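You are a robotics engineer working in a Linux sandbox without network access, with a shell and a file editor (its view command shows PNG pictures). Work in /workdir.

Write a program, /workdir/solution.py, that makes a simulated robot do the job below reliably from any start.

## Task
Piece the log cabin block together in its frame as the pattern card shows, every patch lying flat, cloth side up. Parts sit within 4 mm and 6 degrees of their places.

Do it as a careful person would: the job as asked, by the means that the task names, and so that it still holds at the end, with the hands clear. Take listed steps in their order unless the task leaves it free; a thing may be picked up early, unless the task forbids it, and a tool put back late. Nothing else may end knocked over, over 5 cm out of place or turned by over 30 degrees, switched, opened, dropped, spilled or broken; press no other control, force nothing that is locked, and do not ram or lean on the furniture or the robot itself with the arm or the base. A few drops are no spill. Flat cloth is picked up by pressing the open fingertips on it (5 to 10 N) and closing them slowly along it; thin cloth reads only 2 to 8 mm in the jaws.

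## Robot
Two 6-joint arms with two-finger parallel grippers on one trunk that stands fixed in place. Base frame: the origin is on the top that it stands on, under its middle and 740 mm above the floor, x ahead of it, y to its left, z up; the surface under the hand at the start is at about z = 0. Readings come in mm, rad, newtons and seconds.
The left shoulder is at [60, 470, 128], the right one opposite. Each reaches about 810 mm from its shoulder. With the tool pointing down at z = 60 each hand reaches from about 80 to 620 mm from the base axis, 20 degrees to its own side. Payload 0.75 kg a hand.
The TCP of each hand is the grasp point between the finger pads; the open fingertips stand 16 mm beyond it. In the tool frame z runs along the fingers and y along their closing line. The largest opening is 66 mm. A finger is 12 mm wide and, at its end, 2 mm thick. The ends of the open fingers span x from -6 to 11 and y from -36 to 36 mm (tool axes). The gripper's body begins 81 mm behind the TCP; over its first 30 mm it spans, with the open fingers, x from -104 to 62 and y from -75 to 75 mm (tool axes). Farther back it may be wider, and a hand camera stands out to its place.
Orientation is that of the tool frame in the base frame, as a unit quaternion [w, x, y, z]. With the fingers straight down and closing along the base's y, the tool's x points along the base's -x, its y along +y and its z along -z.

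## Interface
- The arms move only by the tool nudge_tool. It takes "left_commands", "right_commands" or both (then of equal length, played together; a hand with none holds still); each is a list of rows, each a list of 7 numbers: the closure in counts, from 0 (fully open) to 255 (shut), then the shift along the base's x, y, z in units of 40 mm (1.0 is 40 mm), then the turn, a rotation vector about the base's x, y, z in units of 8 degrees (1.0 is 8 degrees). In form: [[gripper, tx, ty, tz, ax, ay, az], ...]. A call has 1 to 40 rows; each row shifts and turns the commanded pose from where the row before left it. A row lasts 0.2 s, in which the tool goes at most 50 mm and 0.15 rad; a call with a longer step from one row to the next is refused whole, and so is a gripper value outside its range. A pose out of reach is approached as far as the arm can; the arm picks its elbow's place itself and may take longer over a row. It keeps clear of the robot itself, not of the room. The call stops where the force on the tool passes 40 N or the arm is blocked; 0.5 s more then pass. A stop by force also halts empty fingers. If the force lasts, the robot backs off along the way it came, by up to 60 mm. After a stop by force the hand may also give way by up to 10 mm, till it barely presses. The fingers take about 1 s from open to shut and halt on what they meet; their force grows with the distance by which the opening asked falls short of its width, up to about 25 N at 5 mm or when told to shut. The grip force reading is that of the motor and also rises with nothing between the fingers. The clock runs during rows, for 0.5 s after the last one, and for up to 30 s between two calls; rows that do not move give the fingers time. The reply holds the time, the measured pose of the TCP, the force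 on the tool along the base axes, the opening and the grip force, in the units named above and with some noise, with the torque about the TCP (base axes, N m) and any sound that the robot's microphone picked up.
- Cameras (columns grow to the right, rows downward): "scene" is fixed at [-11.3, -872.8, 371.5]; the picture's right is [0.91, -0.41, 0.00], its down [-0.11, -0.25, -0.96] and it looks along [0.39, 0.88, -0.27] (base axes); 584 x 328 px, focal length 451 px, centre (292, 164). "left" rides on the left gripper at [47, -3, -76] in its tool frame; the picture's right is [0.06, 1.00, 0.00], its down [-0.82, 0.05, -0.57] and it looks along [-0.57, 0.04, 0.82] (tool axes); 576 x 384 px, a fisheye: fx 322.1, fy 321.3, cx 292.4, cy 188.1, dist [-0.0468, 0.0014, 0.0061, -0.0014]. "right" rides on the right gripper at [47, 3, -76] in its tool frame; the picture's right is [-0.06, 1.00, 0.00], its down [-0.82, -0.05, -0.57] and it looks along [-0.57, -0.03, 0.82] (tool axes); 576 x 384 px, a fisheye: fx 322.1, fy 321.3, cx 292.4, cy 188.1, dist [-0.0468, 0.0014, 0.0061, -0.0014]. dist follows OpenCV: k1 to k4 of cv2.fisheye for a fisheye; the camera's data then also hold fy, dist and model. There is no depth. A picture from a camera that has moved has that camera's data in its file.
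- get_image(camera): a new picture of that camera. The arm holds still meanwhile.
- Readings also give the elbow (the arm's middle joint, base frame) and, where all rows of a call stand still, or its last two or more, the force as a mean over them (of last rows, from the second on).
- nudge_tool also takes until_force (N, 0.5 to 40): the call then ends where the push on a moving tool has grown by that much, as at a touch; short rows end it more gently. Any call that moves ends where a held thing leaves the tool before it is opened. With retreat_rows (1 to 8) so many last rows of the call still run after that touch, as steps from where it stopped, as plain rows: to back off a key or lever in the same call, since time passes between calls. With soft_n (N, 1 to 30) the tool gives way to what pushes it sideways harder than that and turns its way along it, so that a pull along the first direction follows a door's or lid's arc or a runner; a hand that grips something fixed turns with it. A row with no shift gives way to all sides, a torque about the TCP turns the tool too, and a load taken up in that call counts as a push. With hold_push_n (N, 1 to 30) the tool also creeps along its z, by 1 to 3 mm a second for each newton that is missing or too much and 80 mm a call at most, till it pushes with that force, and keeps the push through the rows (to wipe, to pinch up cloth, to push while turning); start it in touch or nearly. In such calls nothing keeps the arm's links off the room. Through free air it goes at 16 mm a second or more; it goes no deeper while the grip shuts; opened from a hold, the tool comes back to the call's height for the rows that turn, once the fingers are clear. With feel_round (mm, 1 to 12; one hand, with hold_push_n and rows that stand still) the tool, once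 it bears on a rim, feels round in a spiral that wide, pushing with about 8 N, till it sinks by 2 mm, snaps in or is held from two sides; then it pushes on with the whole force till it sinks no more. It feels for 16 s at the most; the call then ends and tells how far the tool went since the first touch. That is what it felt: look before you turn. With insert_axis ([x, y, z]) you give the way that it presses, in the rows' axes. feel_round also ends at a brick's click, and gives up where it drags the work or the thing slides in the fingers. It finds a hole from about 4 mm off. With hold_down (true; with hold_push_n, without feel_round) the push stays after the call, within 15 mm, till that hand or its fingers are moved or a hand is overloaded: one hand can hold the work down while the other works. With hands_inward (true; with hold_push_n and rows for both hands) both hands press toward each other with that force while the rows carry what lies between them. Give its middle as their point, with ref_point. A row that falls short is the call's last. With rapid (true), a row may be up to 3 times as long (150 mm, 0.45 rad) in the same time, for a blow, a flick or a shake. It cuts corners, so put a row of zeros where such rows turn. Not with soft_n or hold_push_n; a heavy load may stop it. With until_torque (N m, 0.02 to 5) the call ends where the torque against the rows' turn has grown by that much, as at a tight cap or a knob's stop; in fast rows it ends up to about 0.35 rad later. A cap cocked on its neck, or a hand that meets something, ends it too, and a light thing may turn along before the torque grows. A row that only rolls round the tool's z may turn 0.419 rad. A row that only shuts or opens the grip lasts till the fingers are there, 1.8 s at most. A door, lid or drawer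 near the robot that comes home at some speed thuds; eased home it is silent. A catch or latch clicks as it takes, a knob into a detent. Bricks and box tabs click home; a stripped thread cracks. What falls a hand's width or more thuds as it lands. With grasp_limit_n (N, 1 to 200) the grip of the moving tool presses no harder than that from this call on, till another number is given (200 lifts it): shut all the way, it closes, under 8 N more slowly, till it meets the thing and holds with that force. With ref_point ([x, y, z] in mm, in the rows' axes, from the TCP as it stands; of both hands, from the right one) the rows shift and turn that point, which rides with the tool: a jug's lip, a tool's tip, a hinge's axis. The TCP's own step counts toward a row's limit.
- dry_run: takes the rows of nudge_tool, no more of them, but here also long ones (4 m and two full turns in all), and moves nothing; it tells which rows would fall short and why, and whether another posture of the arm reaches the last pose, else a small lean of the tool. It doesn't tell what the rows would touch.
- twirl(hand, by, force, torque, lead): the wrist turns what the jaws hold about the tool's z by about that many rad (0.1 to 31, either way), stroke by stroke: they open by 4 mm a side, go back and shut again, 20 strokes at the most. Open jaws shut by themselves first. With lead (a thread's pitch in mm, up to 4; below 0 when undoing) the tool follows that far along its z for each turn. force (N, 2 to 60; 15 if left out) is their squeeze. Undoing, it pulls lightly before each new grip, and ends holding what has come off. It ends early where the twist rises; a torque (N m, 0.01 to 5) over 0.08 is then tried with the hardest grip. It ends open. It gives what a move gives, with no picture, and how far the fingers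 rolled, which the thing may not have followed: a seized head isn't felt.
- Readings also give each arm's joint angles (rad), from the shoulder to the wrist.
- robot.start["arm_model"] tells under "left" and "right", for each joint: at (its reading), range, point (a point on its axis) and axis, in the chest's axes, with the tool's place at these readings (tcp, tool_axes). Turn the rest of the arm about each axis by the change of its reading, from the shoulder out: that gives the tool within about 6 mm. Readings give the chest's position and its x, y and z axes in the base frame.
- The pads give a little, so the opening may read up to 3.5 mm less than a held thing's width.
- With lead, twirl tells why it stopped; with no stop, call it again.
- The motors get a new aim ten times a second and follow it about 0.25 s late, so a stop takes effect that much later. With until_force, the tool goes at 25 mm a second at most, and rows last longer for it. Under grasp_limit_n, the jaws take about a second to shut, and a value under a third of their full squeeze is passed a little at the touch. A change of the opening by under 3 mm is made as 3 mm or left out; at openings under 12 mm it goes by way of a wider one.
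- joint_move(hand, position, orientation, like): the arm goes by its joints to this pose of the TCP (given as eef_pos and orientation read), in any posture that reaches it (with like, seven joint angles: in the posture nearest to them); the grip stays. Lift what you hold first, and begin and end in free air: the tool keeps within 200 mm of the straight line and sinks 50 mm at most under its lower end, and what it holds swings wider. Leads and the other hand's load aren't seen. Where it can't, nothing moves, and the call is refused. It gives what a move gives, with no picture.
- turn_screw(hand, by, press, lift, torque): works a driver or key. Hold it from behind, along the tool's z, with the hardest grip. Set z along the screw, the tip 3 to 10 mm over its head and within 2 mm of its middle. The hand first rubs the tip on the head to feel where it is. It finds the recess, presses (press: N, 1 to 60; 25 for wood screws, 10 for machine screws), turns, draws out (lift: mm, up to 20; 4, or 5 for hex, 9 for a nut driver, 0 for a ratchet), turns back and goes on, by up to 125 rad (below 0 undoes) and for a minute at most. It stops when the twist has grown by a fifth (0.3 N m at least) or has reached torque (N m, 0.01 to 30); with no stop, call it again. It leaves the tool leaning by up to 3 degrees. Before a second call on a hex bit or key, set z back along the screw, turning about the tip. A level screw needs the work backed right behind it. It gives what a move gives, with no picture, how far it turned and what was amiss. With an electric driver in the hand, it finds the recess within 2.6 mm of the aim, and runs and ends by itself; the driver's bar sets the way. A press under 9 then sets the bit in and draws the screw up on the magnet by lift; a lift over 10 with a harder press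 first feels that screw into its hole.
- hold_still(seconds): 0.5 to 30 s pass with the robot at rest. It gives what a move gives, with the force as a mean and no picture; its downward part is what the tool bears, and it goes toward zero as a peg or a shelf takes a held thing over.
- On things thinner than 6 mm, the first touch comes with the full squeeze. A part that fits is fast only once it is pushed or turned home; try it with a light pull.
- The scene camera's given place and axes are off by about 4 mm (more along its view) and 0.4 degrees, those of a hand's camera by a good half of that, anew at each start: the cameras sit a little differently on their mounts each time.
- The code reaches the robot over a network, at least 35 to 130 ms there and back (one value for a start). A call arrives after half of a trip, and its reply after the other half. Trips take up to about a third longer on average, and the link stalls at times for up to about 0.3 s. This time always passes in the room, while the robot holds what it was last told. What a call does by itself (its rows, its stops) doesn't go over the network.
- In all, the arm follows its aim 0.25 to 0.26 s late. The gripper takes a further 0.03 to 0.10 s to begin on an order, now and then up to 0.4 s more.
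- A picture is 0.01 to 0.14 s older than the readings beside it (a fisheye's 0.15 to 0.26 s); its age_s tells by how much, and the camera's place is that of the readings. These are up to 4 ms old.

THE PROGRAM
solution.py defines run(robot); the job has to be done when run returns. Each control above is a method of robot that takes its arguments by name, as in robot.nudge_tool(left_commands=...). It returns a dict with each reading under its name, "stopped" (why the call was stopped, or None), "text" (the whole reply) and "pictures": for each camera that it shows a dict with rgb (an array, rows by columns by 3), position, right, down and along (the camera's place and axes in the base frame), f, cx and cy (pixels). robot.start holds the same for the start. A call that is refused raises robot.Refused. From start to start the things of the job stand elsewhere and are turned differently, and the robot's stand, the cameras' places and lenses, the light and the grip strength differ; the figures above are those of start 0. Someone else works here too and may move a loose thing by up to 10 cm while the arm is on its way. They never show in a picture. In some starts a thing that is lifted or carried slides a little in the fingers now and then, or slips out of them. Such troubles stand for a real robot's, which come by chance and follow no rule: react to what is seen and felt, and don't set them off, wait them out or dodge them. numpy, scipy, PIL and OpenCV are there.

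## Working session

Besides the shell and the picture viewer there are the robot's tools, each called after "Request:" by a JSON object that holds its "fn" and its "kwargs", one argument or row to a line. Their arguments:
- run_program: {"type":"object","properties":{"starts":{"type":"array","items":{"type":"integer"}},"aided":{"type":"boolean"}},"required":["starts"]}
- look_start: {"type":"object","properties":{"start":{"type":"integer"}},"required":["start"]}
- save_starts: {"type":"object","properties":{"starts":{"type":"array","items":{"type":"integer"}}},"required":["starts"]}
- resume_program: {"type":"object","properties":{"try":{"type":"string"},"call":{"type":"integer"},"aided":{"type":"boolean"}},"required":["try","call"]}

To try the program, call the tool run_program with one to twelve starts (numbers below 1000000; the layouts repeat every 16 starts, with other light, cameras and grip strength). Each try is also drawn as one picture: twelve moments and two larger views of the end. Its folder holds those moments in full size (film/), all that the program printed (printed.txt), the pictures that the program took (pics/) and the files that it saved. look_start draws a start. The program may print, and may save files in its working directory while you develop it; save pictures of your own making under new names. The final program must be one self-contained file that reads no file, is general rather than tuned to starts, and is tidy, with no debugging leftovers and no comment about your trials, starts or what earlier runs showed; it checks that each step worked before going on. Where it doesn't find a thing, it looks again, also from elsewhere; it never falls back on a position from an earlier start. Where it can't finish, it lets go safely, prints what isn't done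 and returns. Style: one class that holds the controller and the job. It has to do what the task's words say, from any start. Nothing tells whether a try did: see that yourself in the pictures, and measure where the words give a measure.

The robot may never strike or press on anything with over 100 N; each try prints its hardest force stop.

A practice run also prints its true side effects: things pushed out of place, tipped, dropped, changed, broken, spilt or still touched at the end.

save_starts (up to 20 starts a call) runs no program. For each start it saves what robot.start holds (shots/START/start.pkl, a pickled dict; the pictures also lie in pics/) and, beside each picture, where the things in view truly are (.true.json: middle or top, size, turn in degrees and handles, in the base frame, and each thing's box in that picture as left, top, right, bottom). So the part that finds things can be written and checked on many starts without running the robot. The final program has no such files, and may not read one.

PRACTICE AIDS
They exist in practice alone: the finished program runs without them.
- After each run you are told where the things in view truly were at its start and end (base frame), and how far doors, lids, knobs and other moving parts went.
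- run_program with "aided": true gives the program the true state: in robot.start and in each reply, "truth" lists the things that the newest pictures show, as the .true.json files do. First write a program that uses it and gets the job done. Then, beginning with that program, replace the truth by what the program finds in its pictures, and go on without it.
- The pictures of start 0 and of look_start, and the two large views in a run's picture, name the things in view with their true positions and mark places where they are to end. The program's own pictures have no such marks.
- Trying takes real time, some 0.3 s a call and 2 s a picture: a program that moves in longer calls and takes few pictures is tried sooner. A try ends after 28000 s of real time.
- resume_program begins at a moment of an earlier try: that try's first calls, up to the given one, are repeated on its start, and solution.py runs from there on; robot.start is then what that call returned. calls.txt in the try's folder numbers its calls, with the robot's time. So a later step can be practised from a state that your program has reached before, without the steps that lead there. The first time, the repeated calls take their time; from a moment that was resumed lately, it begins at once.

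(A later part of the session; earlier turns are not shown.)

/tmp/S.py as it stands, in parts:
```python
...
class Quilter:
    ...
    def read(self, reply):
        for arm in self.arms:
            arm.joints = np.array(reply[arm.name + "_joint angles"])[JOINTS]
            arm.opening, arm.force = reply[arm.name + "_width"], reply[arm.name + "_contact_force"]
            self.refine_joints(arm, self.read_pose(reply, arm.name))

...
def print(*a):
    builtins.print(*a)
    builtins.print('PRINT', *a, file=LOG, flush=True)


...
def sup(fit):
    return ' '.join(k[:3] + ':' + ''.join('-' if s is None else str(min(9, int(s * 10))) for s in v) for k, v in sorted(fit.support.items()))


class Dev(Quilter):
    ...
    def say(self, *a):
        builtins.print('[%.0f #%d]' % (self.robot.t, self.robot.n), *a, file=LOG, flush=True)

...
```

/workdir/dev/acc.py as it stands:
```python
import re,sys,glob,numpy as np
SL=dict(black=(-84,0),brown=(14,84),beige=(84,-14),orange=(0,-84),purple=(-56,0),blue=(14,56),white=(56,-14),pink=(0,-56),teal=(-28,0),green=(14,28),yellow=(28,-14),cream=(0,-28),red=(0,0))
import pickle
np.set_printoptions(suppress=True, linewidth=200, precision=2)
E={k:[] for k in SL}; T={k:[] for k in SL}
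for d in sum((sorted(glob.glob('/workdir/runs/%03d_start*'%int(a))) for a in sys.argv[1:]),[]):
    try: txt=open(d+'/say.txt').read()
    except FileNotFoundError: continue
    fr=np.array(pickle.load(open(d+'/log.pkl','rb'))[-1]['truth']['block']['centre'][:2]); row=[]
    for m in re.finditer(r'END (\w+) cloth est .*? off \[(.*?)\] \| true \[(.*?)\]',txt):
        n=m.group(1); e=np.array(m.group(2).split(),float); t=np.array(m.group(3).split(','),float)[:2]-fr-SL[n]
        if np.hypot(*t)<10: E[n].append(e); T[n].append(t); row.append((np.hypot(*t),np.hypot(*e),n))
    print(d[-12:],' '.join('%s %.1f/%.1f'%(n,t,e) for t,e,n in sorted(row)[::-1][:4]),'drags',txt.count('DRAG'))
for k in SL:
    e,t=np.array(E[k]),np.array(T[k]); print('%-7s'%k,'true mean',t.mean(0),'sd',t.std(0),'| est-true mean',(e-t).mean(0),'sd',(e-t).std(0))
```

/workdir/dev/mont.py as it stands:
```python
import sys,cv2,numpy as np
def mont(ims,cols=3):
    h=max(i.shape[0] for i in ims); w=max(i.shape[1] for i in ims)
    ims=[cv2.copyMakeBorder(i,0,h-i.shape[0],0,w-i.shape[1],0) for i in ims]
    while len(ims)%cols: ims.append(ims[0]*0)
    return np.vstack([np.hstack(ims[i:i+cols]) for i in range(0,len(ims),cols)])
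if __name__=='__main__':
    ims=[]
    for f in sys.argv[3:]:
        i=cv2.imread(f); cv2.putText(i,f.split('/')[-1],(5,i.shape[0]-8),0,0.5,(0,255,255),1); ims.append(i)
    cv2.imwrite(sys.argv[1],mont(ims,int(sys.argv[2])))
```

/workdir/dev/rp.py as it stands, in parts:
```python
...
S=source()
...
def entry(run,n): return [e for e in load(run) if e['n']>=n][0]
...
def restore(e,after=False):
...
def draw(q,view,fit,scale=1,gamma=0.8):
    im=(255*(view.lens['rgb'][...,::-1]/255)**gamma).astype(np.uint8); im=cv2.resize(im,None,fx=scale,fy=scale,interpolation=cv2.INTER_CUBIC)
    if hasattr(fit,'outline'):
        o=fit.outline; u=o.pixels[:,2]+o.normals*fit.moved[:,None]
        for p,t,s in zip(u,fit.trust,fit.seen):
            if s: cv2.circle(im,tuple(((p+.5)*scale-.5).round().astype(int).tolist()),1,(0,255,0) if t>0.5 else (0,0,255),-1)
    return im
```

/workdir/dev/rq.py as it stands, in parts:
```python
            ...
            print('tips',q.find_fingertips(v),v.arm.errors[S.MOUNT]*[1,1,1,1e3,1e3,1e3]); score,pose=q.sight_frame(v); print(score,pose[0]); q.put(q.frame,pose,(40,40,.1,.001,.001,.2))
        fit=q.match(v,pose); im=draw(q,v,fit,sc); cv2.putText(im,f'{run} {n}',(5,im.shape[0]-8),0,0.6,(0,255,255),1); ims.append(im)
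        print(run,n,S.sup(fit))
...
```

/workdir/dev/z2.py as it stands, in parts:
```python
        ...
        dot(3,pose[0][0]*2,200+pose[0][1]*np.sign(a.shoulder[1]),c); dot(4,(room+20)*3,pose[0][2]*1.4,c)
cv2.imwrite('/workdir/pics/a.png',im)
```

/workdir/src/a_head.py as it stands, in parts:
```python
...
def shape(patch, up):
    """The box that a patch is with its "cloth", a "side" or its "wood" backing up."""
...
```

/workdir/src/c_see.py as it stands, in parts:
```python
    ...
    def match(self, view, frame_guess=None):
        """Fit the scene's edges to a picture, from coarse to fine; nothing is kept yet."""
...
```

Request:
{"fn": "run_program", "kwargs": {
  "starts": [47,45,34,35,36,37],
  "aided": true
}}

```text
start 47: the program ran to its end; ended at 773 s after 442 calls; force stops 0; side effects: none; picture: runs/025_start47/film.png
truly, at the start (base frame, mm): red patch square middle [447.0, 376.0, 9.0], turned -75.0 degrees; cream patch square middle [534.0, -354.0, 9.0], turned -141.0 degrees; yellow patch strip middle [534.0, 251.0, 9.0], turned -63.0 degrees; green patch strip middle [475.0, -355.0, 9.0], turned 65.0 degrees; teal patch strip middle [209.0, -366.0, 9.0], turned -86.0 degrees; pink patch strip middle [544.0, 373.0, 9.0], turned 165.0 degrees; white patch strip middle [243.0, -162.0, 9.0], turned -17.0 degrees; blue patch strip middle [158.0, 30.0, 9.0], turned -78.0 degrees; purple patch strip middle [190.0, 420.0, 9.0], turned 76.0 degrees; orange patch strip middle [380.0, -339.0, 9.0], turned 82.0 degrees; beige patch strip middle [325.0, 284.0, 9.0], turned 26.0 degrees; brown patch strip middle [314.0, -227.0, 9.0], turned -2.0 degrees; black patch strip middle [261.0, 187.0, 9.0], turned -175.0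 degrees; block frame middle [360.0, 5.0, 9.0], turned -90.0 degrees; pattern card middle [686.0, 10.0, 133.0], turned -92.0 degrees
truly, at the end (base frame, mm): red patch square middle [360.0, 4.0, 17.0], turned -90.0 degrees; cream patch square middle [361.0, -26.0, 17.0], turned -90.0 degrees; yellow patch strip middle [390.0, -8.0, 17.0], turned 90.0 degrees; green patch strip middle [373.0, 34.0, 17.0], turned 180.0 degrees; teal patch strip middle [330.0, 5.0, 17.0], turned 90.0 degrees; pink patch strip middle [362.0, -53.0, 17.0], turned 0.0 degrees; white patch strip middle [419.0, -8.0, 17.0], turned -90.0 degrees; blue patch strip middle [374.0, 63.0, 17.0], turned 0.0 degrees; purple patch strip middle [303.0, 6.0, 17.0], turned -90.0 degrees; orange patch strip middle [361.0, -81.0, 17.0], turned 0.0 degrees; beige patch strip middle [446.0, -8.0, 17.0], turned 90.0 degrees; brown patch strip middle [373.0, 90.0, 17.0], turned -180.0 degrees; black patch strip middle [275.0, 4.0, 17.0], turned 90.0 degrees
The block is pieced together.

start 45: the program ran to its end; ended at 1148 s after 607 calls; force stops 0; side effects: none; picture: runs/025_start45/film.png
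truly, at the start (base frame, mm): red patch square middle [494.0, 415.0, 9.0], turned 77.0 degrees; cream patch square middle [478.0, -344.0, 9.0], turned -155.0 degrees; yellow patch strip middle [635.0, 363.0, 9.0], turned -143.0 degrees; green patch strip middle [589.0, -212.0, 9.0], turned -90.0 degrees; teal patch strip middle [484.0, -221.0, 9.0], turned 16.0 degrees; pink patch strip middle [339.0, 426.0, 9.0], turned -17.0 degrees; white patch strip middle [426.0, -144.0, 9.0], turned 177.0 degrees; blue patch strip middle [225.0, 471.0, 9.0], turned -106.0 degrees; purple patch strip middle [436.0, 292.0, 9.0], turned 44.0 degrees; orange patch strip middle [284.0, -323.0, 9.0], turned -29.0 degrees; beige patch strip middle [262.0, 309.0, 9.0], turned -145.0 degrees; brown patch strip middle [155.0, -150.0, 9.0], turned 177.0 degrees; black patch strip middle [240.0, 172.0, 9.0], turned 172.0 degrees; block frame middle [360.0, 5.0, 9.0], turned -90.0 degrees; pattern card middle [612.0, 80.0, 133.0], turned -89.0 degrees
truly, at the end (base frame, mm): red patch square middle [362.0, 5.0, 17.0], turned -90.0 degrees; cream patch square middle [360.0, -25.0, 17.0], turned -89.0 degrees; yellow patch strip middle [390.0, -10.0, 17.0], turned -90.0 degrees; green patch strip middle [375.0, 35.0, 17.0], turned 180.0 degrees; teal patch strip middle [330.0, 4.0, 17.0], turned 90.0 degrees; pink patch strip middle [362.0, -53.0, 17.0], turned -179.0 degrees; white patch strip middle [418.0, -8.0, 17.0], turned 90.0 degrees; blue patch strip middle [375.0, 63.0, 17.0], turned 0.0 degrees; purple patch strip middle [303.0, 5.0, 17.0], turned -90.0 degrees; orange patch strip middle [359.0, -80.0, 17.0], turned 0.0 degrees; beige patch strip middle [446.0, -7.0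, 17.0], turned -90.0 degrees; brown patch strip middle [373.0, 90.0, 17.0], turned 0.0 degrees; black patch strip middle [275.0, 5.0, 17.0], turned 90.0 degrees
the black patch is not where it was
the black patch is not where it was
The block is pieced together.

start 34: the program ran to its end; ended at 746 s after 422 calls; force stops 0; side effects: none; picture: runs/025_start34/film.png
truly, at the start (base frame, mm): red patch square middle [386.0, 418.0, 9.0], turned 39.0 degrees; cream patch square middle [299.0, -179.0, 9.0], turned 119.0 degrees; yellow patch strip middle [591.0, 325.0, 9.0], turned 85.0 degrees; green patch strip middle [517.0, -371.0, 9.0], turned 89.0 degrees; teal patch strip middle [460.0, -395.0, 9.0], turned 95.0 degrees; pink patch strip middle [423.0, 282.0, 9.0], turned 155.0 degrees; white patch strip middle [140.0, -99.0, 9.0], turned -81.0 degrees; blue patch strip middle [217.0, 229.0, 9.0], turned 12.0 degrees; purple patch strip middle [263.0, 397.0, 9.0], turned -137.0 degrees; orange patch strip middle [276.0, -322.0, 9.0], turned -103.0 degrees; beige patch strip middle [231.0, 299.0, 9.0], turned -4.0 degrees; brown patch strip middle [429.0, -260.0, 9.0], turned 170.0 degrees; black patch strip middle [394.0, 197.0, 9.0], turned 1.0 degrees; block frame middle [360.0, 5.0, 9.0], turned -90.0 degrees; pattern card middle [687.0, -35.0, 133.0], turned -96.0 degrees
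truly, at the end (base frame, mm): red patch square middle [360.0, 5.0, 17.0], turned 0.0 degrees; cream patch square middle [360.0, -25.0, 17.0], turned -180.0 degrees; yellow patch strip middle [390.0, -10.0, 17.0], turned -90.0 degrees; green patch strip middle [374.0, 34.0, 17.0], turned 179.0 degrees; teal patch strip middle [331.0, 5.0, 17.0], turned 90.0 degrees; pink patch strip middle [362.0, -53.0, 17.0], turned 0.0 degrees; white patch strip middle [419.0, -9.0, 17.0], turned 90.0 degrees; blue patch strip middle [375.0, 62.0, 17.0], turned 0.0 degrees; purple patch strip middle [303.0, 5.0, 17.0], turned 90.0 degrees; orange patch strip middle [359.0, -81.0, 17.0], turned 180.0 degrees; beige patch strip middle [446.0, -11.0, 17.0], turned 90.0 degrees; brown patch strip middle [374.0, 89.0, 17.0], turned 0.0 degrees; black patch strip middle [276.0, 5.0, 17.0], turned -90.0 degrees
The block is pieced together.

start 35: the program ran to its end; ended at 792 s after 459 calls; force stops 0; side effects: none; picture: runs/025_start35/film.png
truly, at the start (base frame, mm): red patch square middle [494.0, 200.0, 9.0], turned 127.0 degrees; cream patch square middle [520.0, -125.0, 9.0], turned -100.0 degrees; yellow patch strip middle [474.0, 410.0, 9.0], turned -58.0 degrees; green patch strip middle [616.0, -313.0, 9.0], turned -59.0 degrees; teal patch strip middle [516.0, -241.0, 9.0], turned 92.0 degrees; pink patch strip middle [158.0, 53.0, 9.0], turned 84.0 degrees; white patch strip middle [114.0, -55.0, 9.0], turned -164.0 degrees; blue patch strip middle [150.0, 286.0, 9.0], turned 99.0 degrees; purple patch strip middle [313.0, 432.0, 9.0], turned -93.0 degrees; orange patch strip middle [334.0, -378.0, 9.0], turned 177.0 degrees; beige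 patch strip middle [438.0, 281.0, 9.0], turned 12.0 degrees; brown patch strip middle [396.0, -254.0, 9.0], turned -66.0 degrees; black patch strip middle [338.0, 191.0, 9.0], turned 2.0 degrees; block frame middle [360.0, 5.0, 9.0], turned -90.0 degrees; pattern card middle [655.0, -23.0, 133.0], turned -92.0 degrees
truly, at the end (base frame, mm): red patch square middle [361.0, 5.0, 17.0], turned 0.0 degrees; cream patch square middle [361.0, -25.0, 17.0], turned 90.0 degrees; yellow patch strip middle [391.0, -9.0, 17.0], turned 90.0 degrees; green patch strip middle [374.0, 34.0, 17.0], turned -180.0 degrees; teal patch strip middle [331.0, 4.0, 17.0], turned 90.0 degrees; pink patch strip middle [360.0, -53.0, 17.0], turned 0.0 degrees; white patch strip middle [418.0, -8.0, 17.0], turned 90.0 degrees; blue patch strip middle [373.0, 63.0, 17.0], turned -180.0 degrees; purple patch strip middle [302.0, 3.0, 17.0], turned -90.0 degrees; orange patch strip middle [361.0, -80.0, 17.0], turned -180.0 degrees; beige patch strip middle [446.0, -7.0, 17.0], turned 90.0 degrees; brown patch strip middle [373.0, 90.0, 17.0], turned 0.0 degrees; black patch strip middle [275.0, 5.0, 17.0], turned -90.0 degrees
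The block is pieced together.

start 36: the program ran to its end; ended at 776 s after 416 calls; force stops 0; side effects: none; picture: runs/025_start36/film.png
truly, at the start (base frame, mm): red patch square middle [269.0, 434.0, 9.0], turned 37.0 degrees; cream patch square middle [467.0, -151.0, 9.0], turned -58.0 degrees; yellow patch strip middle [549.0, 300.0, 9.0], turned -172.0 degrees; green patch strip middle [520.0, -265.0, 9.0], turned -102.0 degrees; teal patch strip middle [369.0, -218.0, 9.0], turned 9.0 degrees; pink patch strip middle [412.0, 345.0, 9.0], turned 80.0 degrees; white patch strip middle [248.0, -190.0, 9.0], turned -19.0 degrees; blue patch strip middle [316.0, 311.0, 9.0], turned 113.0 degrees; purple patch strip middle [437.0, 494.0, 9.0], turned 63.0 degrees; orange patch strip middle [209.0, -348.0, 9.0], turned 122.0 degrees; beige patch strip middle [206.0, 302.0, 9.0], turned 64.0 degrees; brown patch strip middle [182.0, -34.0, 9.0], turned 72.0 degrees; black patch strip middle [417.0, 201.0, 9.0], turned 9.0 degrees; block frame middle [360.0, 5.0, 9.0], turned -90.0 degrees; pattern card middle [657.0, 14.0, 133.0], turned -90.0 degrees
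truly, at the end (base frame, mm): red patch square middle [362.0, 6.0, 17.0], turned -90.0 degrees; cream patch square middle [361.0, -23.0, 17.0], turned 0.0 degrees; yellow patch strip middle [391.0, -9.0, 17.0], turned 90.0 degrees; green patch strip middle [373.0, 35.0, 17.0], turned 1.0 degrees; teal patch strip middle [330.0, 6.0, 17.0], turned 90.0 degrees; pink patch strip middle [361.0, -52.0, 17.0], turned 0.0 degrees; white patch strip middle [419.0, -8.0, 17.0], turned -90.0 degrees; blue patch strip middle [375.0, 63.0, 17.0], turned -180.0 degrees; purple patch strip middle [303.0, 4.0, 17.0], turned -90.0 degrees; orange patch strip middle [361.0, -80.0, 17.0], turned 0.0 degrees; beige patch strip middle [446.0, -7.0, 17.0], turned -90.0 degrees; brown patch strip middle [373.0, 90.0, 17.0], turned -180.0 degrees; black patch strip middle [275.0, 6.0, 17.0], turned -90.0 degrees
The block is pieced together.

start 37: the program ran to its end; ended at 875 s after 483 calls; force stops 0; side effects: none; picture: runs/025_start37/film.png
truly, at the start (base frame, mm): red patch square middle [246.0, 269.0, 9.0], turned 34.0 degrees; cream patch square middle [128.0, -193.0, 9.0], turned -164.0 degrees; yellow patch strip middle [336.0, 396.0, 9.0], turned -52.0 degrees; green patch strip middle [466.0, -210.0, 9.0], turned -137.0 degrees; teal patch strip middle [476.0, -35.0, 9.0], turned 83.0 degrees; pink patch strip middle [463.0, 169.0, 9.0], turned 81.0 degrees; white patch strip middle [312.0, -157.0, 9.0], turned -13.0 degrees; blue patch strip middle [349.0, 256.0, 9.0], turned -155.0 degrees; purple patch strip middle [471.0, 450.0, 9.0], turned 14.0 degrees; orange patch strip middle [210.0, -325.0, 9.0], turned -139.0 degrees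; beige patch strip middle [117.0, 284.0, 9.0], turned 171.0 degrees; brown patch strip middle [339.0, -367.0, 9.0], turned 95.0 degrees; black patch strip middle [228.0, 171.0, 9.0], turned 1.0 degrees; block frame middle [310.0, 5.0, 9.0], turned -90.0 degrees; pattern card middle [641.0, 29.0, 133.0], turned -95.0 degrees
truly, at the end (base frame, mm): red patch square middle [310.0, 5.0, 17.0], turned 0.0 degrees; cream patch square middle [311.0, -25.0, 17.0], turned -180.0 degrees; yellow patch strip middle [339.0, -11.0, 17.0], turned 90.0 degrees; green patch strip middle [323.0, 34.0, 17.0], turned -1.0 degrees; teal patch strip middle [281.0, 5.0, 17.0], turned -90.0 degrees; pink patch strip middle [310.0, -53.0, 17.0], turned 0.0 degrees; white patch strip middle [368.0, -9.0, 17.0], turned 90.0 degrees; blue patch strip middle [324.0, 62.0, 17.0], turned 180.0 degrees; purple patch strip middle [253.0, 5.0, 17.0], turned -90.0 degrees; orange patch strip middle [312.0, -81.0, 17.0], turned 180.0 degrees; beige patch strip middle [396.0, -9.0, 17.0], turned -90.0 degrees; brown patch strip middle [324.0, 89.0, 17.0], turned 180.0 degrees; black patch strip middle [226.0, 4.0, 17.0], turned -90.0 degrees
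the purple patch slipped out of the fingers
The block is pieced together.
```

```bash
cd /workdir/dev && python3 acc.py 25; cat key.sh; ./key.sh 025_start45 | cut -c1-200 | head -120
```

```text
/025_start34 white 2.2/2.1 orange 2.2/1.9 purple 2.2/1.8 green 2.2/1.6 drags 0
/025_start35 yellow 3.0/2.8 purple 2.8/2.4 beige 2.8/1.5 blue 2.2/1.8 drags 1
/025_start36 teal 3.2/2.3 green 2.8/1.9 purple 2.2/2.2 white 2.2/1.9 drags 1
/025_start37 green 2.8/1.7 purple 2.2/2.0 blue 2.2/2.0 teal 2.2/1.9 drags 1
/025_start45 pink 2.8/2.1 beige 2.8/1.6 teal 2.2/2.2 blue 2.2/2.0 drags 8
/025_start47 teal 3.0/2.4 cream 3.0/2.4 pink 2.2/2.0 white 2.2/1.9 drags 1
black   true mean [-1.33  0.17] sd [0.47 0.69] | est-true mean [0.18 0.27] sd [0.48 0.86]
brown   true mean [-1.33  1.  ] sd [0.47 0.  ] | est-true mean [ 0.48 -0.65] sd [0.33 0.08]
beige   true mean [1.33 1.17] sd [0.47 1.07] | est-true mean [-0.18 -0.58] sd [0.59 0.27]
orange  true mean [-0.17 -1.17] sd [1.07 0.37] | est-true mean [-0.23 -0.37] sd [0.53 0.48]
purple  true mean [-1.83  0.  ] sd [0.37 1.15] | est-true mean [-0.1  -0.23] sd [0.41 0.49]
blue    true mean [-0.33  2.  ] sd [0.75 0.  ] | est-true mean [ 0.35 -0.27] sd [0.34 0.07]
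white   true mean [1.83 1.  ] sd [0.37 0.  ] | est-true mean [-0.18 -0.4 ] sd [0.09 0.28]
pink    true mean [ 0.5 -1.5] sd [0.96 0.5 ] | est-true mean [-0.22 -0.32] sd [0.52 0.35]
teal    true mean [-2.17  0.17] sd [0.69 0.9 ] | est-true mean [ 0.37 -0.08] sd [0.32 0.38]
green   true mean [-1.    1.67] sd [1.15 0.47] | est-true mean [ 0.1  -0.53] sd [0.67 0.31]
yellow  true mean [ 1.5  -0.17] sd [0.96 0.69] | est-true mean [ 0.13 -0.1 ] sd [0.34 0.21]
cream   true mean [ 0.  -1.5] sd [0.58 0.96] | est-true mean [-0.1 -0.2] sd [0.39 0.5 ]
red     true mean [0.17 0.33] sd [1.21 0.75] | est-true mean [-0.3  -0.15] sd [0.43 0.39]
#!/bin/sh
# key lines of a log: key.sh 017_start2 [from-call [to-call]]
python3 - "$@" <<'P'
import sys,re
a=sys.argv[1:]; lo=int(a[1]) if len(a)>1 else 0; hi=int(a[2]) if len(a)>2 else 1e9
n=0; trials=[]; last=None; rep=0
for l in open(f'/workdir/runs/{a[0]}/say.txt'):
    l=l.rstrip(); m=re.match(r'\[\d+ #(\d+)\]',l)
    if m: n=int(m.group(1))
    if not lo<=n<=hi: continue
    if '  trial' in l: trials.append((float(l.split('-> ')[1].split()[0]),l)); continue
    if re.search(r'  travel|  settle|  glide| match |  guesses|  sight|BELIED|WATCH|FOUND|  card| END ',l): continue
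    if trials:
        trials.sort(); print(trials[0][1].split('] ',1)[1]); other=[t for t in trials if t[1].split('trial')[1][:9]!=trials[0][1].split('trial')[1][:9]]
        if other: print(other[0][1].split('] ',1)[1])
        trials=[]
    l=re.sub(r"np.float64|array|'name': '[a-z ]*', |'size': \[[^\]]*\], |, 'foot.*| err \[.*",'',l); l=re.sub(r'\.0\b','',l); l=re.sub(r'(?<=\d)\.(?=[ \]])','',l); l=re.sub(' +',' ',l)[:150]
    if l==last or l.startswith('STOP') and False: rep+=1; continue
    last=l; print(l)
P
[104 #45] IDENTIFY beige [265 306 9] 0
  trial T cloth 0.00 -> 0.01 [266. 306.   9.] tilt 4
  trial   cloth 0.00 -> 1.00 [446. -12.  17.] tilt 0
[138 #55] MEASURED beige cloth est [265.5 306.5 9 ] yaw 34.8 tilt 0 | true [262, 309, 9] -145 tilt 0
[138 #55] IDENTIFY pink [355 423 9] 0
  trial T cloth 0.00 -> -0.07 [342. 423.   7.] tilt 1
  trial   cloth 0.00 -> 1.00 [362. -54.  17.] tilt 0
[166 #65] MEASURED pink cloth est [342.2 423.6 9 ] yaw 163.1 tilt 0 | true [339, 426, 9] -17 tilt 0
[166 #65] IDENTIFY yellow [642 355 9] 0
  trial T cloth 0.00 -> -0.05 [639. 360.   8.] tilt 0
  trial   cloth 0.00 -> 1.00 [390. -12.  17.] tilt 0
[186 #74] MEASURED yellow cloth est [639.5 360.3 9 ] yaw 36.4 tilt 0 | true [635, 363, 9] -143 tilt 0
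[186 #74] ==== black left cost 0 lay lean 0 [ 4 0 16.7] 46 [278 2 17] 0.4s
PRINT the black patch is not where it was
[199 #80] IDENTIFY black [243 170 9] 0
  trial T cloth 0.00 -> 0.07 [185. 183.   7.] tilt 2
  trial   wood  0.00 -> 0.86 [278.  22.  18.] tilt 2
[236 #92] MEASURED black cloth est [185 182.4 10 ] yaw 171.5 tilt 19.3 | true [182, 185, 9] 172 tilt 0
[236 #92] ==== black left cost 0.2 lay lean -5 [ 5.35 0 16.47] 46 [278 2 17] 0.4s
PRINT the black patch is not where it was
[246 #98] IDENTIFY black [185 183 10] 0
  trial T cloth 0.00 -> 0.01 [185. 183.   9.] tilt 1
  trial   cloth 0.00 -> 1.39 [275.   4.  15.] tilt 2
[283 #110] MEASURED black cloth est [185.1 182.4 9.9] yaw 171.5 tilt 18.8 | true [182, 185, 9] 172 tilt 0
[283 #110] ==== black left cost 0.2 lay lean -5 [ 5.35 0 16.47] 46 [278 2 17] 0.3s
[283 #110] DRAG black [185.51 185.3 18.42] [10 17.32]
[302 #122] MEASURED black cloth est [192.5 196.5 9 ] yaw 171 tilt 0.1 | true [190, 198, 9] 171 tilt 0
[302 #122] ==== black left cost 0 lay lean 0 [ 4 0 16.7] 46 [278 2 17] 0.3s
[350 #152] MEASURED black cloth est [277.5 2 17.3] yaw -90.2 tilt 0.1 off [-0.9 -0.1] | true [275, 4, 17] 90 tilt 0
[350 #152] ==== brown right cost 3.1 set_down lean 0 [ 4 0 16.7] 46 [166 2 9] 2.1s
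[386 #170] MEASURED brown cloth est [167.2 1.7 8.9] yaw 89.7 tilt 0.1 | true [165, 4, 9] -90 tilt 0
[386 #170] ==== brown left cost 0 lay lean 0 [ 4 0 16.7] 46 [377 86 17] 0.7s
[436 #200] MEASURED brown cloth est [376.7 86.6 17.2] yaw -0.3 tilt 0 off [-0 0.8] | true [374, 89, 17] 0 tilt 0
[436 #200] ==== beige left cost 1.6 lay lean -15 [ 7.93 0 15.65] 46 [446 -12 17] 0.3s
[473 #224] MEASURED beige cloth est [447.2 -10.8 17.1] yaw 90 tilt 0 off [0.7 1.6] | true [445, -7, 17] -90 tilt 0
[473 #224] ==== orange right cost 0 lay lean 0 [ 4 0 16.7] 46 [362 -82 17] 0.3s
[512 #250] MEASURED orange cloth est [360.9 -82.4 17.2] yaw -0 tilt 0 off [-1.7 -0.3] | true [359, -79, 17] 0 tilt 0
[512 #250] ==== purple left cost 0 lay lean 0 [ 4 0 16.7] 46 [307 2 17] 0.3s
[559 #280] MEASURED purple cloth est [305.6 2 17.3] yaw -90.2 tilt 0 off [-1 -0] | true [303, 5, 17] -90 tilt 0
[559 #280] ==== blue left cost 3.8 lay lean -15 [19.93 0 15.65] 46 [377 58 17] 1.5s
[609 #309] MEASURED blue cloth est [377.6 59.9 17.2] yaw -179.9 tilt 0.1 off [0.8 2 ] | true [375, 63, 17] 0 tilt 0
[609 #309] ==== white right cost 0.4 lay lean -5 [ 5.35 0 16.47] 46 [419 -12 17] 0.3s
[654 #340] MEASURED white cloth est [420.3 -10.8 17.2] yaw -90 tilt 0 off [1.5 1.3] | true [418, -8, 17] 90 tilt 0
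[654 #340] ==== pink left cost 1.7 lay lean -15 [ 7.93 0 15.65] 46 [363 -54 17] 0.3s
[695 #365] MEASURED pink cloth est [363.7 -55.7 17.2] yaw 179.7 tilt 0 off [ 1 -1.6] | true [362, -52, 17] 180 tilt 0
[695 #365] ==== teal right cost 0 lay lean 0 [ 4 0 16.7] 46 [335 2 17] 0.3s
[737 #394] MEASURED teal cloth est [332.9 1 17.3] yaw 90.1 tilt 0 off [-1.8 -1 ] | true [331, 4, 17] 90 tilt 0
[737 #394] ==== green right cost 1.3 lay lean -15 [ 7.93 0 15.65] 46 [377 30 17] 0.1s
[789 #421] MEASURED green cloth est [376.8 31.3 17.2] yaw -180 tilt 0 off [0.1 1.3] | true [375, 35, 17] -180 tilt 0
[789 #421] ==== yellow no plan
[789 #421] DRAG yellow [639.07 360.11 17.97] [-17.32 10 ]
[820 #435] MEASURED yellow cloth est [633.7 364.4 9 ] yaw 37.1 tilt 0 | true [631, 367, 9] -143 tilt 0
[820 #435] ==== yellow no plan
[820 #435] DRAG yellow [633.68 364.4 18.01] [-10 17.32]
[850 #449] MEASURED yellow cloth est [633.2 368.5 9 ] yaw 36.9 tilt 0 | true [630, 371, 9] -143 tilt 0
[850 #449] ==== yellow no plan
[850 #449] DRAG yellow [633.23 368.46 18 ] [-10 17.32]
[882 #464] MEASURED yellow cloth est [631.6 373.9 9 ] yaw 37.4 tilt 0 | true [628, 377, 9] -142 tilt 0
[882 #464] ==== yellow no plan
[882 #464] DRAG yellow [631.63 373.94 18 ] [-17.32 10 ]
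[909 #476] MEASURED yellow cloth est [626.5 377.5 9 ] yaw 38 tilt 0 | true [623, 380, 9] -142 tilt 0
[909 #476] ==== yellow no plan
[909 #476] DRAG yellow [626.5 377.55 18 ] [-20 0]
[942 #490] MEASURED yellow cloth est [620.1 378 9 ] yaw 38 tilt 0 | true [617, 381, 9] -142 tilt 0
[942 #490] ==== yellow no plan
[942 #490] DRAG yellow [620.14 378.02 18 ] [-20 0]
[973 #507] MEASURED yellow cloth est [614.5 378 9 ] yaw 38.3 tilt 0 | true [611, 381, 9] -142 tilt 0
[973 #507] ==== yellow no plan
[973 #507] DRAG yellow [614.55 378.02 18 ] [-20 0]
[1008 #523] MEASURED yellow cloth est [608 379.2 9 ] yaw 38.3 tilt 0 | true [605, 382, 9] -141 tilt 0
[1008 #523] ==== yellow left cost 3.5 lay lean -5 [17.35 0 16.47] 46 [391 -12 17] 1.2s
[1048 #547] MEASURED yellow cloth est [392.3 -12.8 17.2] yaw 90.1 tilt 0 off [ 1.6 -0.8] | true [390, -10, 17] -90 tilt 0
[1048 #547] ==== cream right cost 0 lay lean 0 [ 4 0 16.7] 46 [363 -26 17] 0.1s
[1086 #572] MEASURED cream cloth est [362.2 -28.4 17.3] yaw 90.5 tilt 0 off [-0.5 -2.5] | true [360, -25, 17] -89 tilt 0
[1086 #572] ==== red left cost 0.1 lay lean 0 [ 4 0 16.7] 46 [363 2 17] 0.1s
[1134 #602] MEASURED red cloth est [363.6 1.8 17.3] yaw 179.4 tilt 0 off [ 0.9 -0.3] | true [362, 5, 17] -90 tilt 0
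PRINT The block is pieced together.
```

```bash
cd /workdir/dev && awk '/#8[6-9]\]|#9[0-8]\]/' ../runs/025_start45/say.txt | grep -v "trial\|guesses" | cut -c1-200; cat > rs.py <<'E'
from rp import *
# overlay of the kept state on recorded pictures
ims=[]; sc=float(sys.argv[1])
for a in sys.argv[2:]:
    run,ns=a.split(':')
    for n in map(int,ns.split(',')):
        e=entry(run,n); q,v=restore(e)
        fit=q.match(v); im=draw(q,v,fit,sc,0.6); cv2.putText(im,f'{run} {n}',(5,im.shape[0]-8),0,0.6,(0,255,255),1); ims.append(im)
        print(run,n,S.sup(fit))
cv2.imwrite('/workdir/pics/a.png',mont(ims,2 if sc>1.2 else 3))
E
```

```text
[215 #87] match l dcam [0.2 0.2 0. ] [-0. -0.  0.] sh80 bei:987- bla:868- blu:6878 fra:7687 pin:98--
[231 #89]   travel l [248. 244. 181.] err [ 0.9 -0.1 -0.1] [-5. -2.  7.]
[231 #90] match l dcam [-0.3 -0.5 -0.2] [-0. -0. -2.] sh83 bei:78-- bla:5888 bro:99-- fra:7888
[236 #91]   travel l [129. 247. 186.] err [ 0.5 -0.1  0.2] [ 2. -1. -6.]
[236 #92] match l dcam [ 0.3 -0.5 -0.6] [ 1. -1. -1.] sh84 bei:977- bla:7879 blu:866- bro:8--- fra:9888 pin:9899 tea:86-- whi:98--
[236 #92] MEASURED black cloth est [185.  182.4  10. ] yaw 171.5 tilt 19.3 | true [182.0, 185.0, 9.0] 172.0 tilt 0 err [ 3.  -2.6  1. ]
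[236 #92] FOUND black cloth est [185.  182.4  10. ] yaw 171.5 tilt 19.3 | true [182.0, 185.0, 9.0] 172.0 tilt 0 err [ 3.  -2.6  1. ]
[236 #92] ==== black left cost 0.2 lay lean -5 [ 5.35  0.   16.47] 46.0 [278.   2.  17.] 0.4s
[240 #93]   travel l [114. 203. 162.] err [-0.3 -1.6  1.7] [-15.  -1.   2.]
[240 #94] match l dcam [0.1 0.  0.2] [-0.  0. -1.] sh77 bei:--8- bla:4776 blu:867- bro:9--- fra:7788 pur:877- whi:--6-
[244 #96]   travel l [193. 197.  53.] err [ 0.7 -1.4  2. ] [ 0. -4.  1.]
[244 #97] match l dcam [ 0.4  0.1 -0.6] [-2. -0. -2.] sh76 bei:--5- bla:183- bro:99-- fra:2-87
[246 #98] IDENTIFY black [185. 183.  10.] 0.0
```

```bash
cd /workdir/dev && python3 rs.py 1.5 25.45:87,90,92,94
```

```text
25.45 87 bei:987- bla:868- blu:6878 fra:7687 pin:98--
25.45 90 bei:78-- bla:5888 bro:99-- fra:7888
25.45 92 bei:977- bla:7879 blu:866- bro:8--- fra:9888 pin:9899 tea:86-- whi:98--
25.45 94 bei:--8- bla:4776 blu:867- bro:9--- fra:7788 pur:877- whi:--6-
```

View /workdir/pics/a.png

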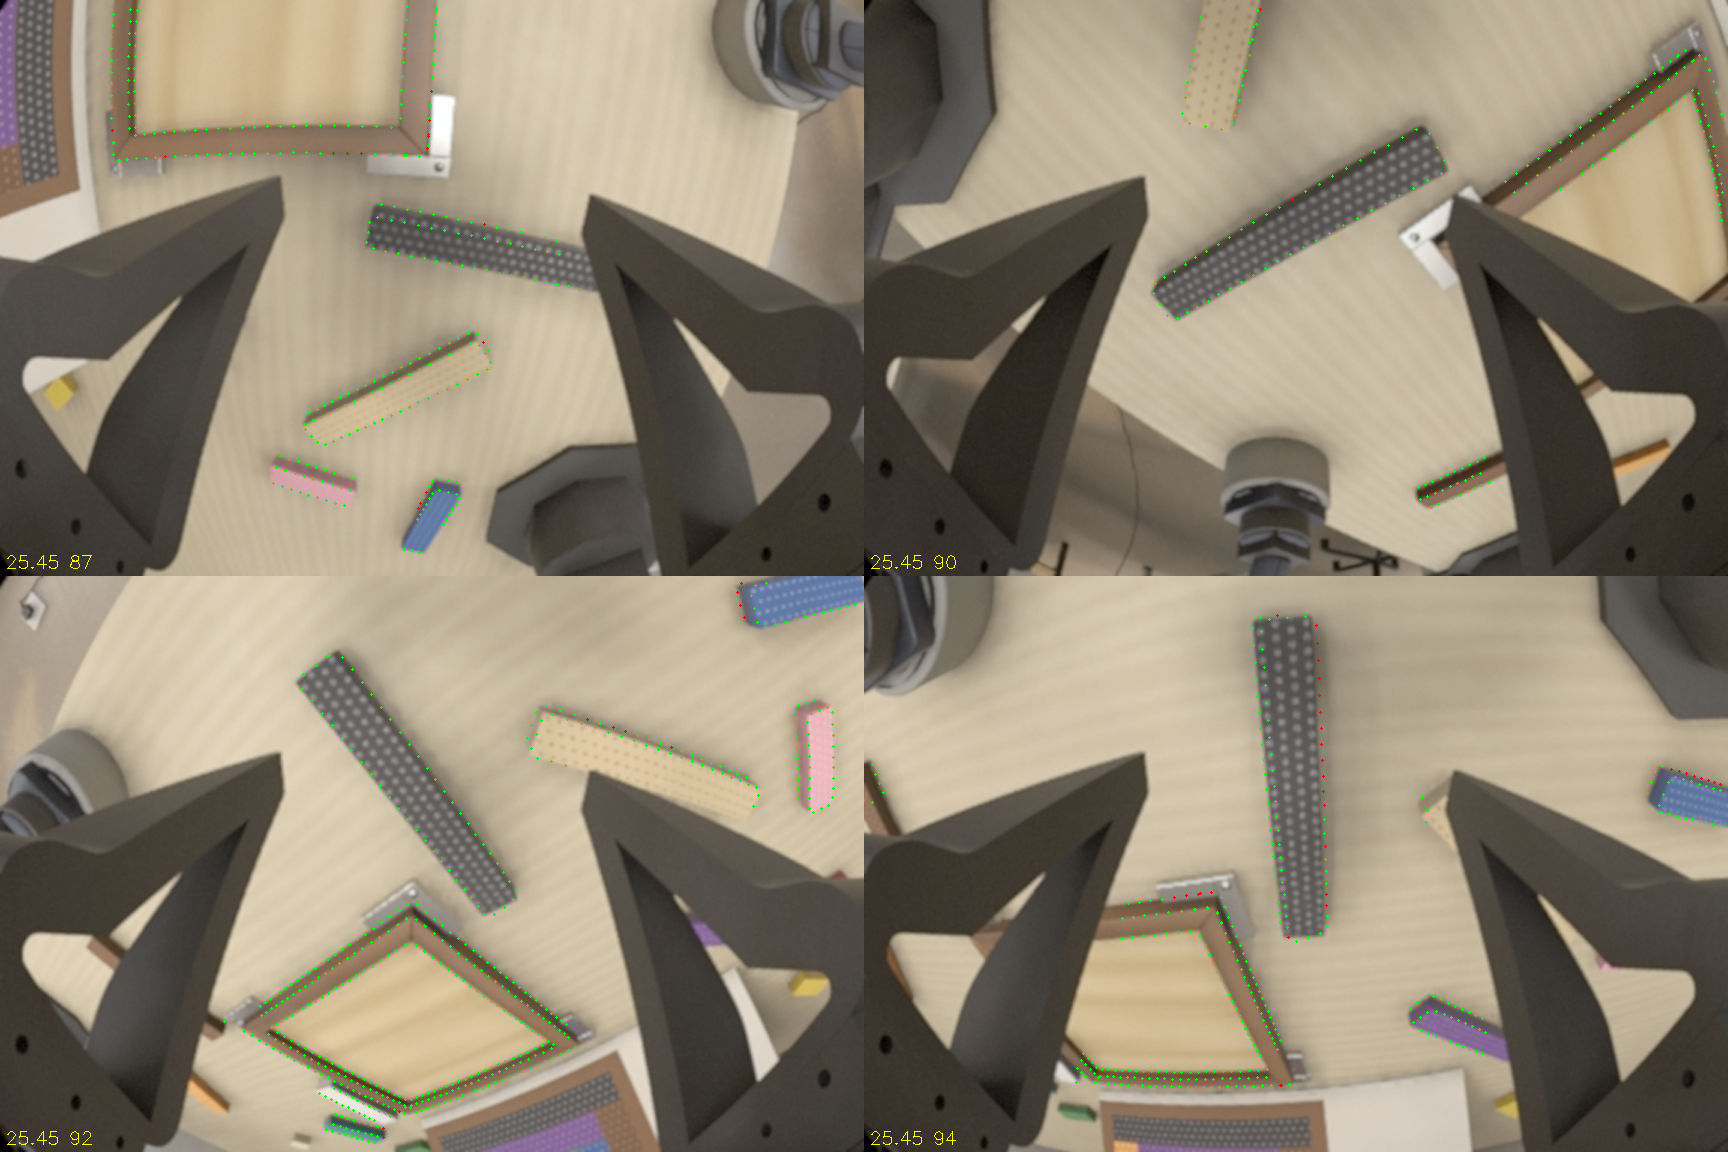

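```bash
cd /workdir/dev && cat > tl.py <<'E'
import re,sys,glob,numpy as np
for d in sorted(glob.glob('/workdir/runs/0[12]*_start*')):
    if int(d.split('/')[-1][:3])<14: continue
    try: L=open(d+'/say.txt').read().split('\n')
    except: continue
    for l in L:
        m=re.search(r'#(\d+)\] MEASURED (\w+) (\w+) est \[(.*?)\] yaw (\S+) tilt (\S+)(.*?)\| true \[(.*?)\] (\S+) tilt (\S+)',l)
        if m:
            e=np.array(m.group(4).split(),float); t=np.array(m.group(8).split(','),float)
            if m.group(3)=='cloth' and (float(m.group(6))>1.0 or float(m.group(10))>1):
                print(d.split('/')[-1],m.group(1),m.group(2),'est z',e[2],'tilt',m.group(6),m.group(7),'true z',t[2],'tilt',m.group(10), 'dxy %.0f'%np.hypot(*(e-t)[:2]))
E
python3 tl.py
```

```text
016_start1 493 orange est z 21.7 tilt 20.0  off [ 6.  -3.1]  true z 27.0 tilt 37 dxy 5
016_start1 542 orange est z 24.9 tilt 2.2  off [ 7.2 -2.5]  true z 25.0 tilt 43 dxy 6
016_start1 557 orange est z 25.0 tilt 2.4  off [ 7.1 -2.5]  true z 25.0 tilt 43 dxy 6
016_start1 572 orange est z 25.5 tilt 1.9  off [ 7.2 -2.6]  true z 25.0 tilt 43 dxy 6
016_start1 587 orange est z 24.9 tilt 2.8  off [ 7.1 -2.4]  true z 25.0 tilt 43 dxy 6
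016_start1 602 orange est z 25.0 tilt 1.8  off [ 7.1 -2.5]  true z 25.0 tilt 43 dxy 6
016_start1 617 orange est z 25.3 tilt 2.3  off [ 7.  -2.5]  true z 25.0 tilt 43 dxy 6
016_start1 632 orange est z 25.0 tilt 2.3  off [ 7.  -2.5]  true z 25.0 tilt 43 dxy 6
016_start1 647 orange est z 25.2 tilt 2.0  off [ 6.9 -2.4]  true z 25.0 tilt 43 dxy 6
016_start1 662 orange est z 24.6 tilt 1.4  off [ 7.2 -2.5]  true z 25.0 tilt 43 dxy 6
016_start1 677 orange est z 24.6 tilt 2.0  off [ 7.2 -2.5]  true z 25.0 tilt 43 dxy 6
016_start1 692 orange est z 25.1 tilt 2.6  off [ 7.  -2.4]  true z 25.0 tilt 43 dxy 6
016_start1 726 purple est z 26.3 tilt 7.5  off [-2.   3.7]  true z 26.0 tilt 8 dxy 6
017_start2 270 beige est z 26.0 tilt 14.9   true z 26.0 tilt 16 dxy 2
017_start2 724 brown est z 17.9 tilt 3.4  off [0.5 0.1]  true z 17.0 tilt 0 dxy 2
017_start2 739 brown est z 18.6 tilt 2.2  off [ 1.2 -0.7]  true z 17.0 tilt 0 dxy 2
017_start2 754 brown est z 19.8 tilt 8.3  off [ 1.3 -0.7]  true z 17.0 tilt 0 dxy 2
017_start2 768 brown est z 17.6 tilt 3.4  off [ 0.9 -0.7]  true z 17.0 tilt 0 dxy 2
017_start2 784 brown est z 17.6 tilt 2.7  off [ 1.7 -0.8]  true z 17.0 tilt 0 dxy 1
017_start2 797 brown est z 16.9 tilt 3.8  off [ 1.  -0.8]  true z 17.0 tilt 0 dxy 2
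017_start2 811 brown est z 18.7 tilt 5.2  off [ 1.4 -0.4]  true z 17.0 tilt 0 dxy 2
017_start2 825 brown est z 17.3 tilt 6.3  off [ 1.1 -0.7]  true z 17.0 tilt 0 dxy 2
017_start2 840 brown est z 17.2 tilt 3.4  off [ 1.  -1.4]  true z 17.0 tilt 0 dxy 2
017_start2 856 brown est z 17.2 tilt 2.2  off [ 1.4 -1.3]  true z 17.0 tilt 0 dxy 2
017_start2 869 brown est z 17.6 tilt 4.5  off [ 1.2 -1. ]  true z 17.0 tilt 0 dxy 2
017_start2 883 brown est z 18.6 tilt 4.8  off [ 1.5 -0.4]  true z 17.0 tilt 0 dxy 2
017_start2 898 brown est z 17.9 tilt 6.2  off [ 1.3 -0.7]  true z 17.0 tilt 0 dxy 2
017_start2 911 brown est z 17.1 tilt 2.1  off [ 1.1 -1.2]  true z 17.0 tilt 0 dxy 2
017_start2 925 brown est z 16.9 tilt 1.5  off [ 0.8 -1.5]  true z 17.0 tilt 0 dxy 2
017_start2 938 brown est z 16.5 tilt 4.0  off [ 1.4 -1.4]  true z 17.0 tilt 0 dxy 2
017_start2 952 brown est z 18.3 tilt 4.9  off [ 1.5 -0.7]  true z 17.0 tilt 0 dxy 2
017_start2 966 brown est z 17.7 tilt 6.3  off [ 1.2 -1. ]  true z 17.0 tilt 0 dxy 2
017_start2 980 brown est z 17.1 tilt 1.8  off [ 1.  -1.2]  true z 17.0 tilt 0 dxy 2
017_start2 994 brown est z 16.8 tilt 3.7  off [ 1.2 -1.2]  true z 17.0 tilt 0 dxy 2
017_start2 1007 brown est z 16.7 tilt 5.0  off [ 1.5 -1.2]  true z 17.0 tilt 0 dxy 2
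017_start2 1021 brown est z 17.7 tilt 4.6  off [ 1.3 -0.6]  true z 17.0 tilt 0 dxy 2
017_start2 1047 blue est z 17.1 tilt 1.1  off [ 1.7 -2.5]  true z 17.0 tilt 0 dxy 1
017_start2 1074 blue est z 17.6 tilt 2.4  off [ 0.9 -3.3]  true z 17.0 tilt 0 dxy 3
017_start2 1105 blue est z 17.1 tilt 1.2  off [-1.8  0.7]  true z 17.0 tilt 0 dxy 2
017_start2 1132 blue est z 17.3 tilt 1.2  off [-0.7  1.4]  true z 17.0 tilt 0 dxy 2
017_start2 1252 blue est z 17.5 tilt 2.0  off [-0.2 -1.3]  true z 17.0 tilt 0 dxy 2
017_start2 1265 blue est z 16.9 tilt 1.7  off [-1.3 -0.4]  true z 17.0 tilt 0 dxy 1
017_start2 1279 blue est z 17.1 tilt 1.2  off [-0.8 -1.2]  true z 17.0 tilt 0 dxy 2
017_start2 1320 blue est z 17.2 tilt 1.8  off [-1.1 -0.5]  true z 17.0 tilt 0 dxy 2
017_start3 159 brown est z 23.5 tilt 6.5   true z 23.0 tilt 4 dxy 2
017_start3 856 blue est z 35.0 tilt 2.7  off [-12.8  17. ]  true z 35.0 tilt 0 dxy 1
017_start3 906 blue est z 35.2 tilt 3.0  off [-12.7  17.1]  true z 35.0 tilt 0 dxy 2
017_start6 123 brown est z 19.1 tilt 1.5  off [-1.2  1.1]  true z 17.0 tilt 0 dxy 6
017_start6 159 brown est z 14.5 tilt 3.8  off [-0.5  1. ]  true z 17.0 tilt 0 dxy 7
017_start6 173 brown est z 14.8 tilt 2.1  off [-0.3  0.8]  true z 17.0 tilt 0 dxy 7
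017_start6 275 orange est z 22.2 tilt 28.2  off [-0.2 -1.9]  true z 22.0 tilt 29 dxy 6
017_start6 288 orange est z 22.2 tilt 29.1  off [-0.4 -3.3]  true z 22.0 tilt 29 dxy 6
017_start6 372 brown est z 18.1 tilt 1.1  off [0.6 0.5]  true z 17.0 tilt 0 dxy 5
017_start6 400 brown est z 19.4 tilt 2.9  off [1.1 0. ]  true z 17.0 tilt 0 dxy 5
017_start6 415 brown est z 19.5 tilt 2.6  off [ 1.  -0.4]  true z 17.0 tilt 0 dxy 5
017_start6 429 brown est z 21.6 tilt 4.0  off [ 1.3 -0.3]  true z 17.0 tilt 0 dxy 6
017_start6 443 brown est z 15.7 tilt 3.9  off [ 0.7 -1.3]  true z 17.0 tilt 0 dxy 5
017_start6 457 brown est z 23.5 tilt 6.4  off [1.7 0.6]  true z 17.0 tilt 0 dxy 6
017_start6 472 brown est z 21.8 tilt 3.3  off [1.2 0.5]  true z 17.0 tilt 0 dxy 5
017_start6 485 brown est z 22.0 tilt 5.9  off [1.2 0. ]  true z 17.0 tilt 0 dxy 5
017_start6 498 brown est z 21.1 tilt 3.7  off [1.  0.3]  true z 17.0 tilt 0 dxy 5
017_start6 511 brown est z 23.6 tilt 6.4  off [1.5 0.5]  true z 17.0 tilt 0 dxy 6
017_start6 524 brown est z 20.6 tilt 3.9  off [1.1 0.1]  true z 17.0 tilt 0 dxy 5
017_start6 538 brown est z 22.2 tilt 5.6  off [1.1 0.2]  true z 17.0 tilt 0 dxy 5
017_start6 551 brown est z 20.3 tilt 3.7  off [0.9 0.1]  true z 17.0 tilt 0 dxy 5
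017_start6 566 brown est z 23.9 tilt 6.5  off [1.2 0.7]  true z 17.0 tilt 0 dxy 5
017_start6 579 brown est z 16.8 tilt 2.0  off [ 0.9 -1.5]  true z 17.0 tilt 0 dxy 5
017_start6 594 brown est z 15.0 tilt 10.4  off [ 1.1 -0. ]  true z 17.0 tilt 0 dxy 5
017_start6 608 brown est z 16.9 tilt 25.9  off [1.1 4.9]  true z 17.0 tilt 0 dxy 7
017_start6 706 white est z 23.4 tilt 15.2   true z 23.0 tilt 16 dxy 5
017_start6 786 black est z 18.8 tilt 1.1  off [-0.5  0.7]  true z 17.0 tilt 0 dxy 6
017_start6 814 black est z 18.1 tilt 1.3  off [-0.6 -0.6]  true z 17.0 tilt 0 dxy 6
017_start6 841 black est z 17.3 tilt 4.9  off [-0.   0.6]  true z 17.0 tilt 0 dxy 5
017_start6 855 black est z 17.6 tilt 1.1  off [0.1 2.1]  true z 17.0 tilt 0 dxy 3
017_start6 871 black est z 17.1 tilt 3.6  off [0.1 0.6]  true z 17.0 tilt 0 dxy 5
017_start6 884 black est z 17.7 tilt 3.6  off [ 0.2 -1.3]  true z 17.0 tilt 0 dxy 6
017_start6 898 black est z 18.9 tilt 1.2  off [ 0.5 -0.3]  true z 17.0 tilt 0 dxy 5
017_start6 911 black est z 17.9 tilt 15.5  off [-0.5 -1.1]  true z 17.0 tilt 0 dxy 5
017_start6 952 black est z 18.2 tilt 1.6  off [ 1.6 -1.6]  true z 17.0 tilt 0 dxy 6
017_start6 966 black est z 18.8 tilt 4.0  off [ 1.5 -0.5]  true z 17.0 tilt 0 dxy 5
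017_start6 979 black est z 17.5 tilt 2.0  off [ 0.5 -0.7]  true z 17.0 tilt 0 dxy 4
018_start0 1129 purple est z 17.6 tilt 2.2  off [-1.1 -0.4]  true z 17.0 tilt 0 dxy 2
018_start0 1143 purple est z 17.1 tilt 1.3  off [-1.4  1.1]  true z 17.0 tilt 0 dxy 2
018_start0 1156 purple est z 16.7 tilt 1.8  off [-2.   1.3]  true z 17.0 tilt 0 dxy 2
018_start0 1196 purple est z 17.6 tilt 1.9  off [-0.6  0.2]  true z 17.0 tilt 0 dxy 2
018_start0 1210 purple est z 17.2 tilt 1.4  off [-1.7  1.5]  true z 17.0 tilt 0 dxy 2
018_start0 1223 purple est z 16.8 tilt 2.1  off [-2.2  1.2]  true z 17.0 tilt 0 dxy 1
018_start0 1279 purple est z 17.4 tilt 1.8  off [-0.4  0.3]  true z 17.0 tilt 0 dxy 2
018_start0 1293 purple est z 16.8 tilt 2.6  off [-2.2  0.9]  true z 17.0 tilt 0 dxy 1
018_start0 1319 purple est z 17.2 tilt 1.6  off [-1.2 -0.2]  true z 17.0 tilt 0 dxy 2
018_start0 1332 purple est z 17.4 tilt 1.6  off [-0.3  0.7]  true z 17.0 tilt 0 dxy 1
018_start0 1359 purple est z 17.0 tilt 2.4  off [-2.2  1.5]  true z 17.0 tilt 0 dxy 2
018_start0 1385 purple est z 17.3 tilt 2.1  off [-1.4 -0.6]  true z 17.0 tilt 0 dxy 2
018_start3 641 pink est z 28.4 tilt 15.2  off [-17.1   3.6]  true z 28.0 tilt 15 dxy 1
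018_start4 275 purple est z 26.9 tilt 15.0   true z 27.0 tilt 15 dxy 1
018_start4 371 white est z 24.4 tilt 15.6   true z 24.0 tilt 16 dxy 1
019_start10 230 purple est z 26.5 tilt 7.8  off [-2.  -0.8]  true z 26.0 tilt 8 dxy 5
019_start10 258 purple est z 26.5 tilt 7.7  off [-2.2 -0.1]  true z 26.0 tilt 8 dxy 5
019_start10 270 purple est z 26.7 tilt 7.4  off [-1.9 -1.9]  true z 26.0 tilt 8 dxy 4
019_start11 168 beige est z 12.2 tilt 23.4   true z 13.0 tilt 161 dxy 5
019_start11 197 beige est z 17.1 tilt 0.0  off [1.4 2. ]  true z 17.0 tilt 180 dxy 5
019_start14 153 brown est z 19.0 tilt 3.6  off [0.6 1.7]  true z 17.0 tilt 0 dxy 9
019_start14 167 brown est z 18.4 tilt 4.0  off [-0.1 -0.8]  true z 17.0 tilt 0 dxy 8
019_start14 196 brown est z 19.1 tilt 4.2  off [0.  0.4]  true z 17.0 tilt 0 dxy 9
023_start47 211 brown est z 11.6 tilt 8.3   true z 9.0 tilt 0 dxy 6
024_start42 239 purple est z 35.3 tilt 2.5  off [-13.7   6. ]  true z 35.0 tilt 0 dxy 3
025_start45 92 black est z 10.0 tilt 19.3   true z 9.0 tilt 0 dxy 4
025_start45 110 black est z 9.9 tilt 18.8   true z 9.0 tilt 0 dxy 4
```

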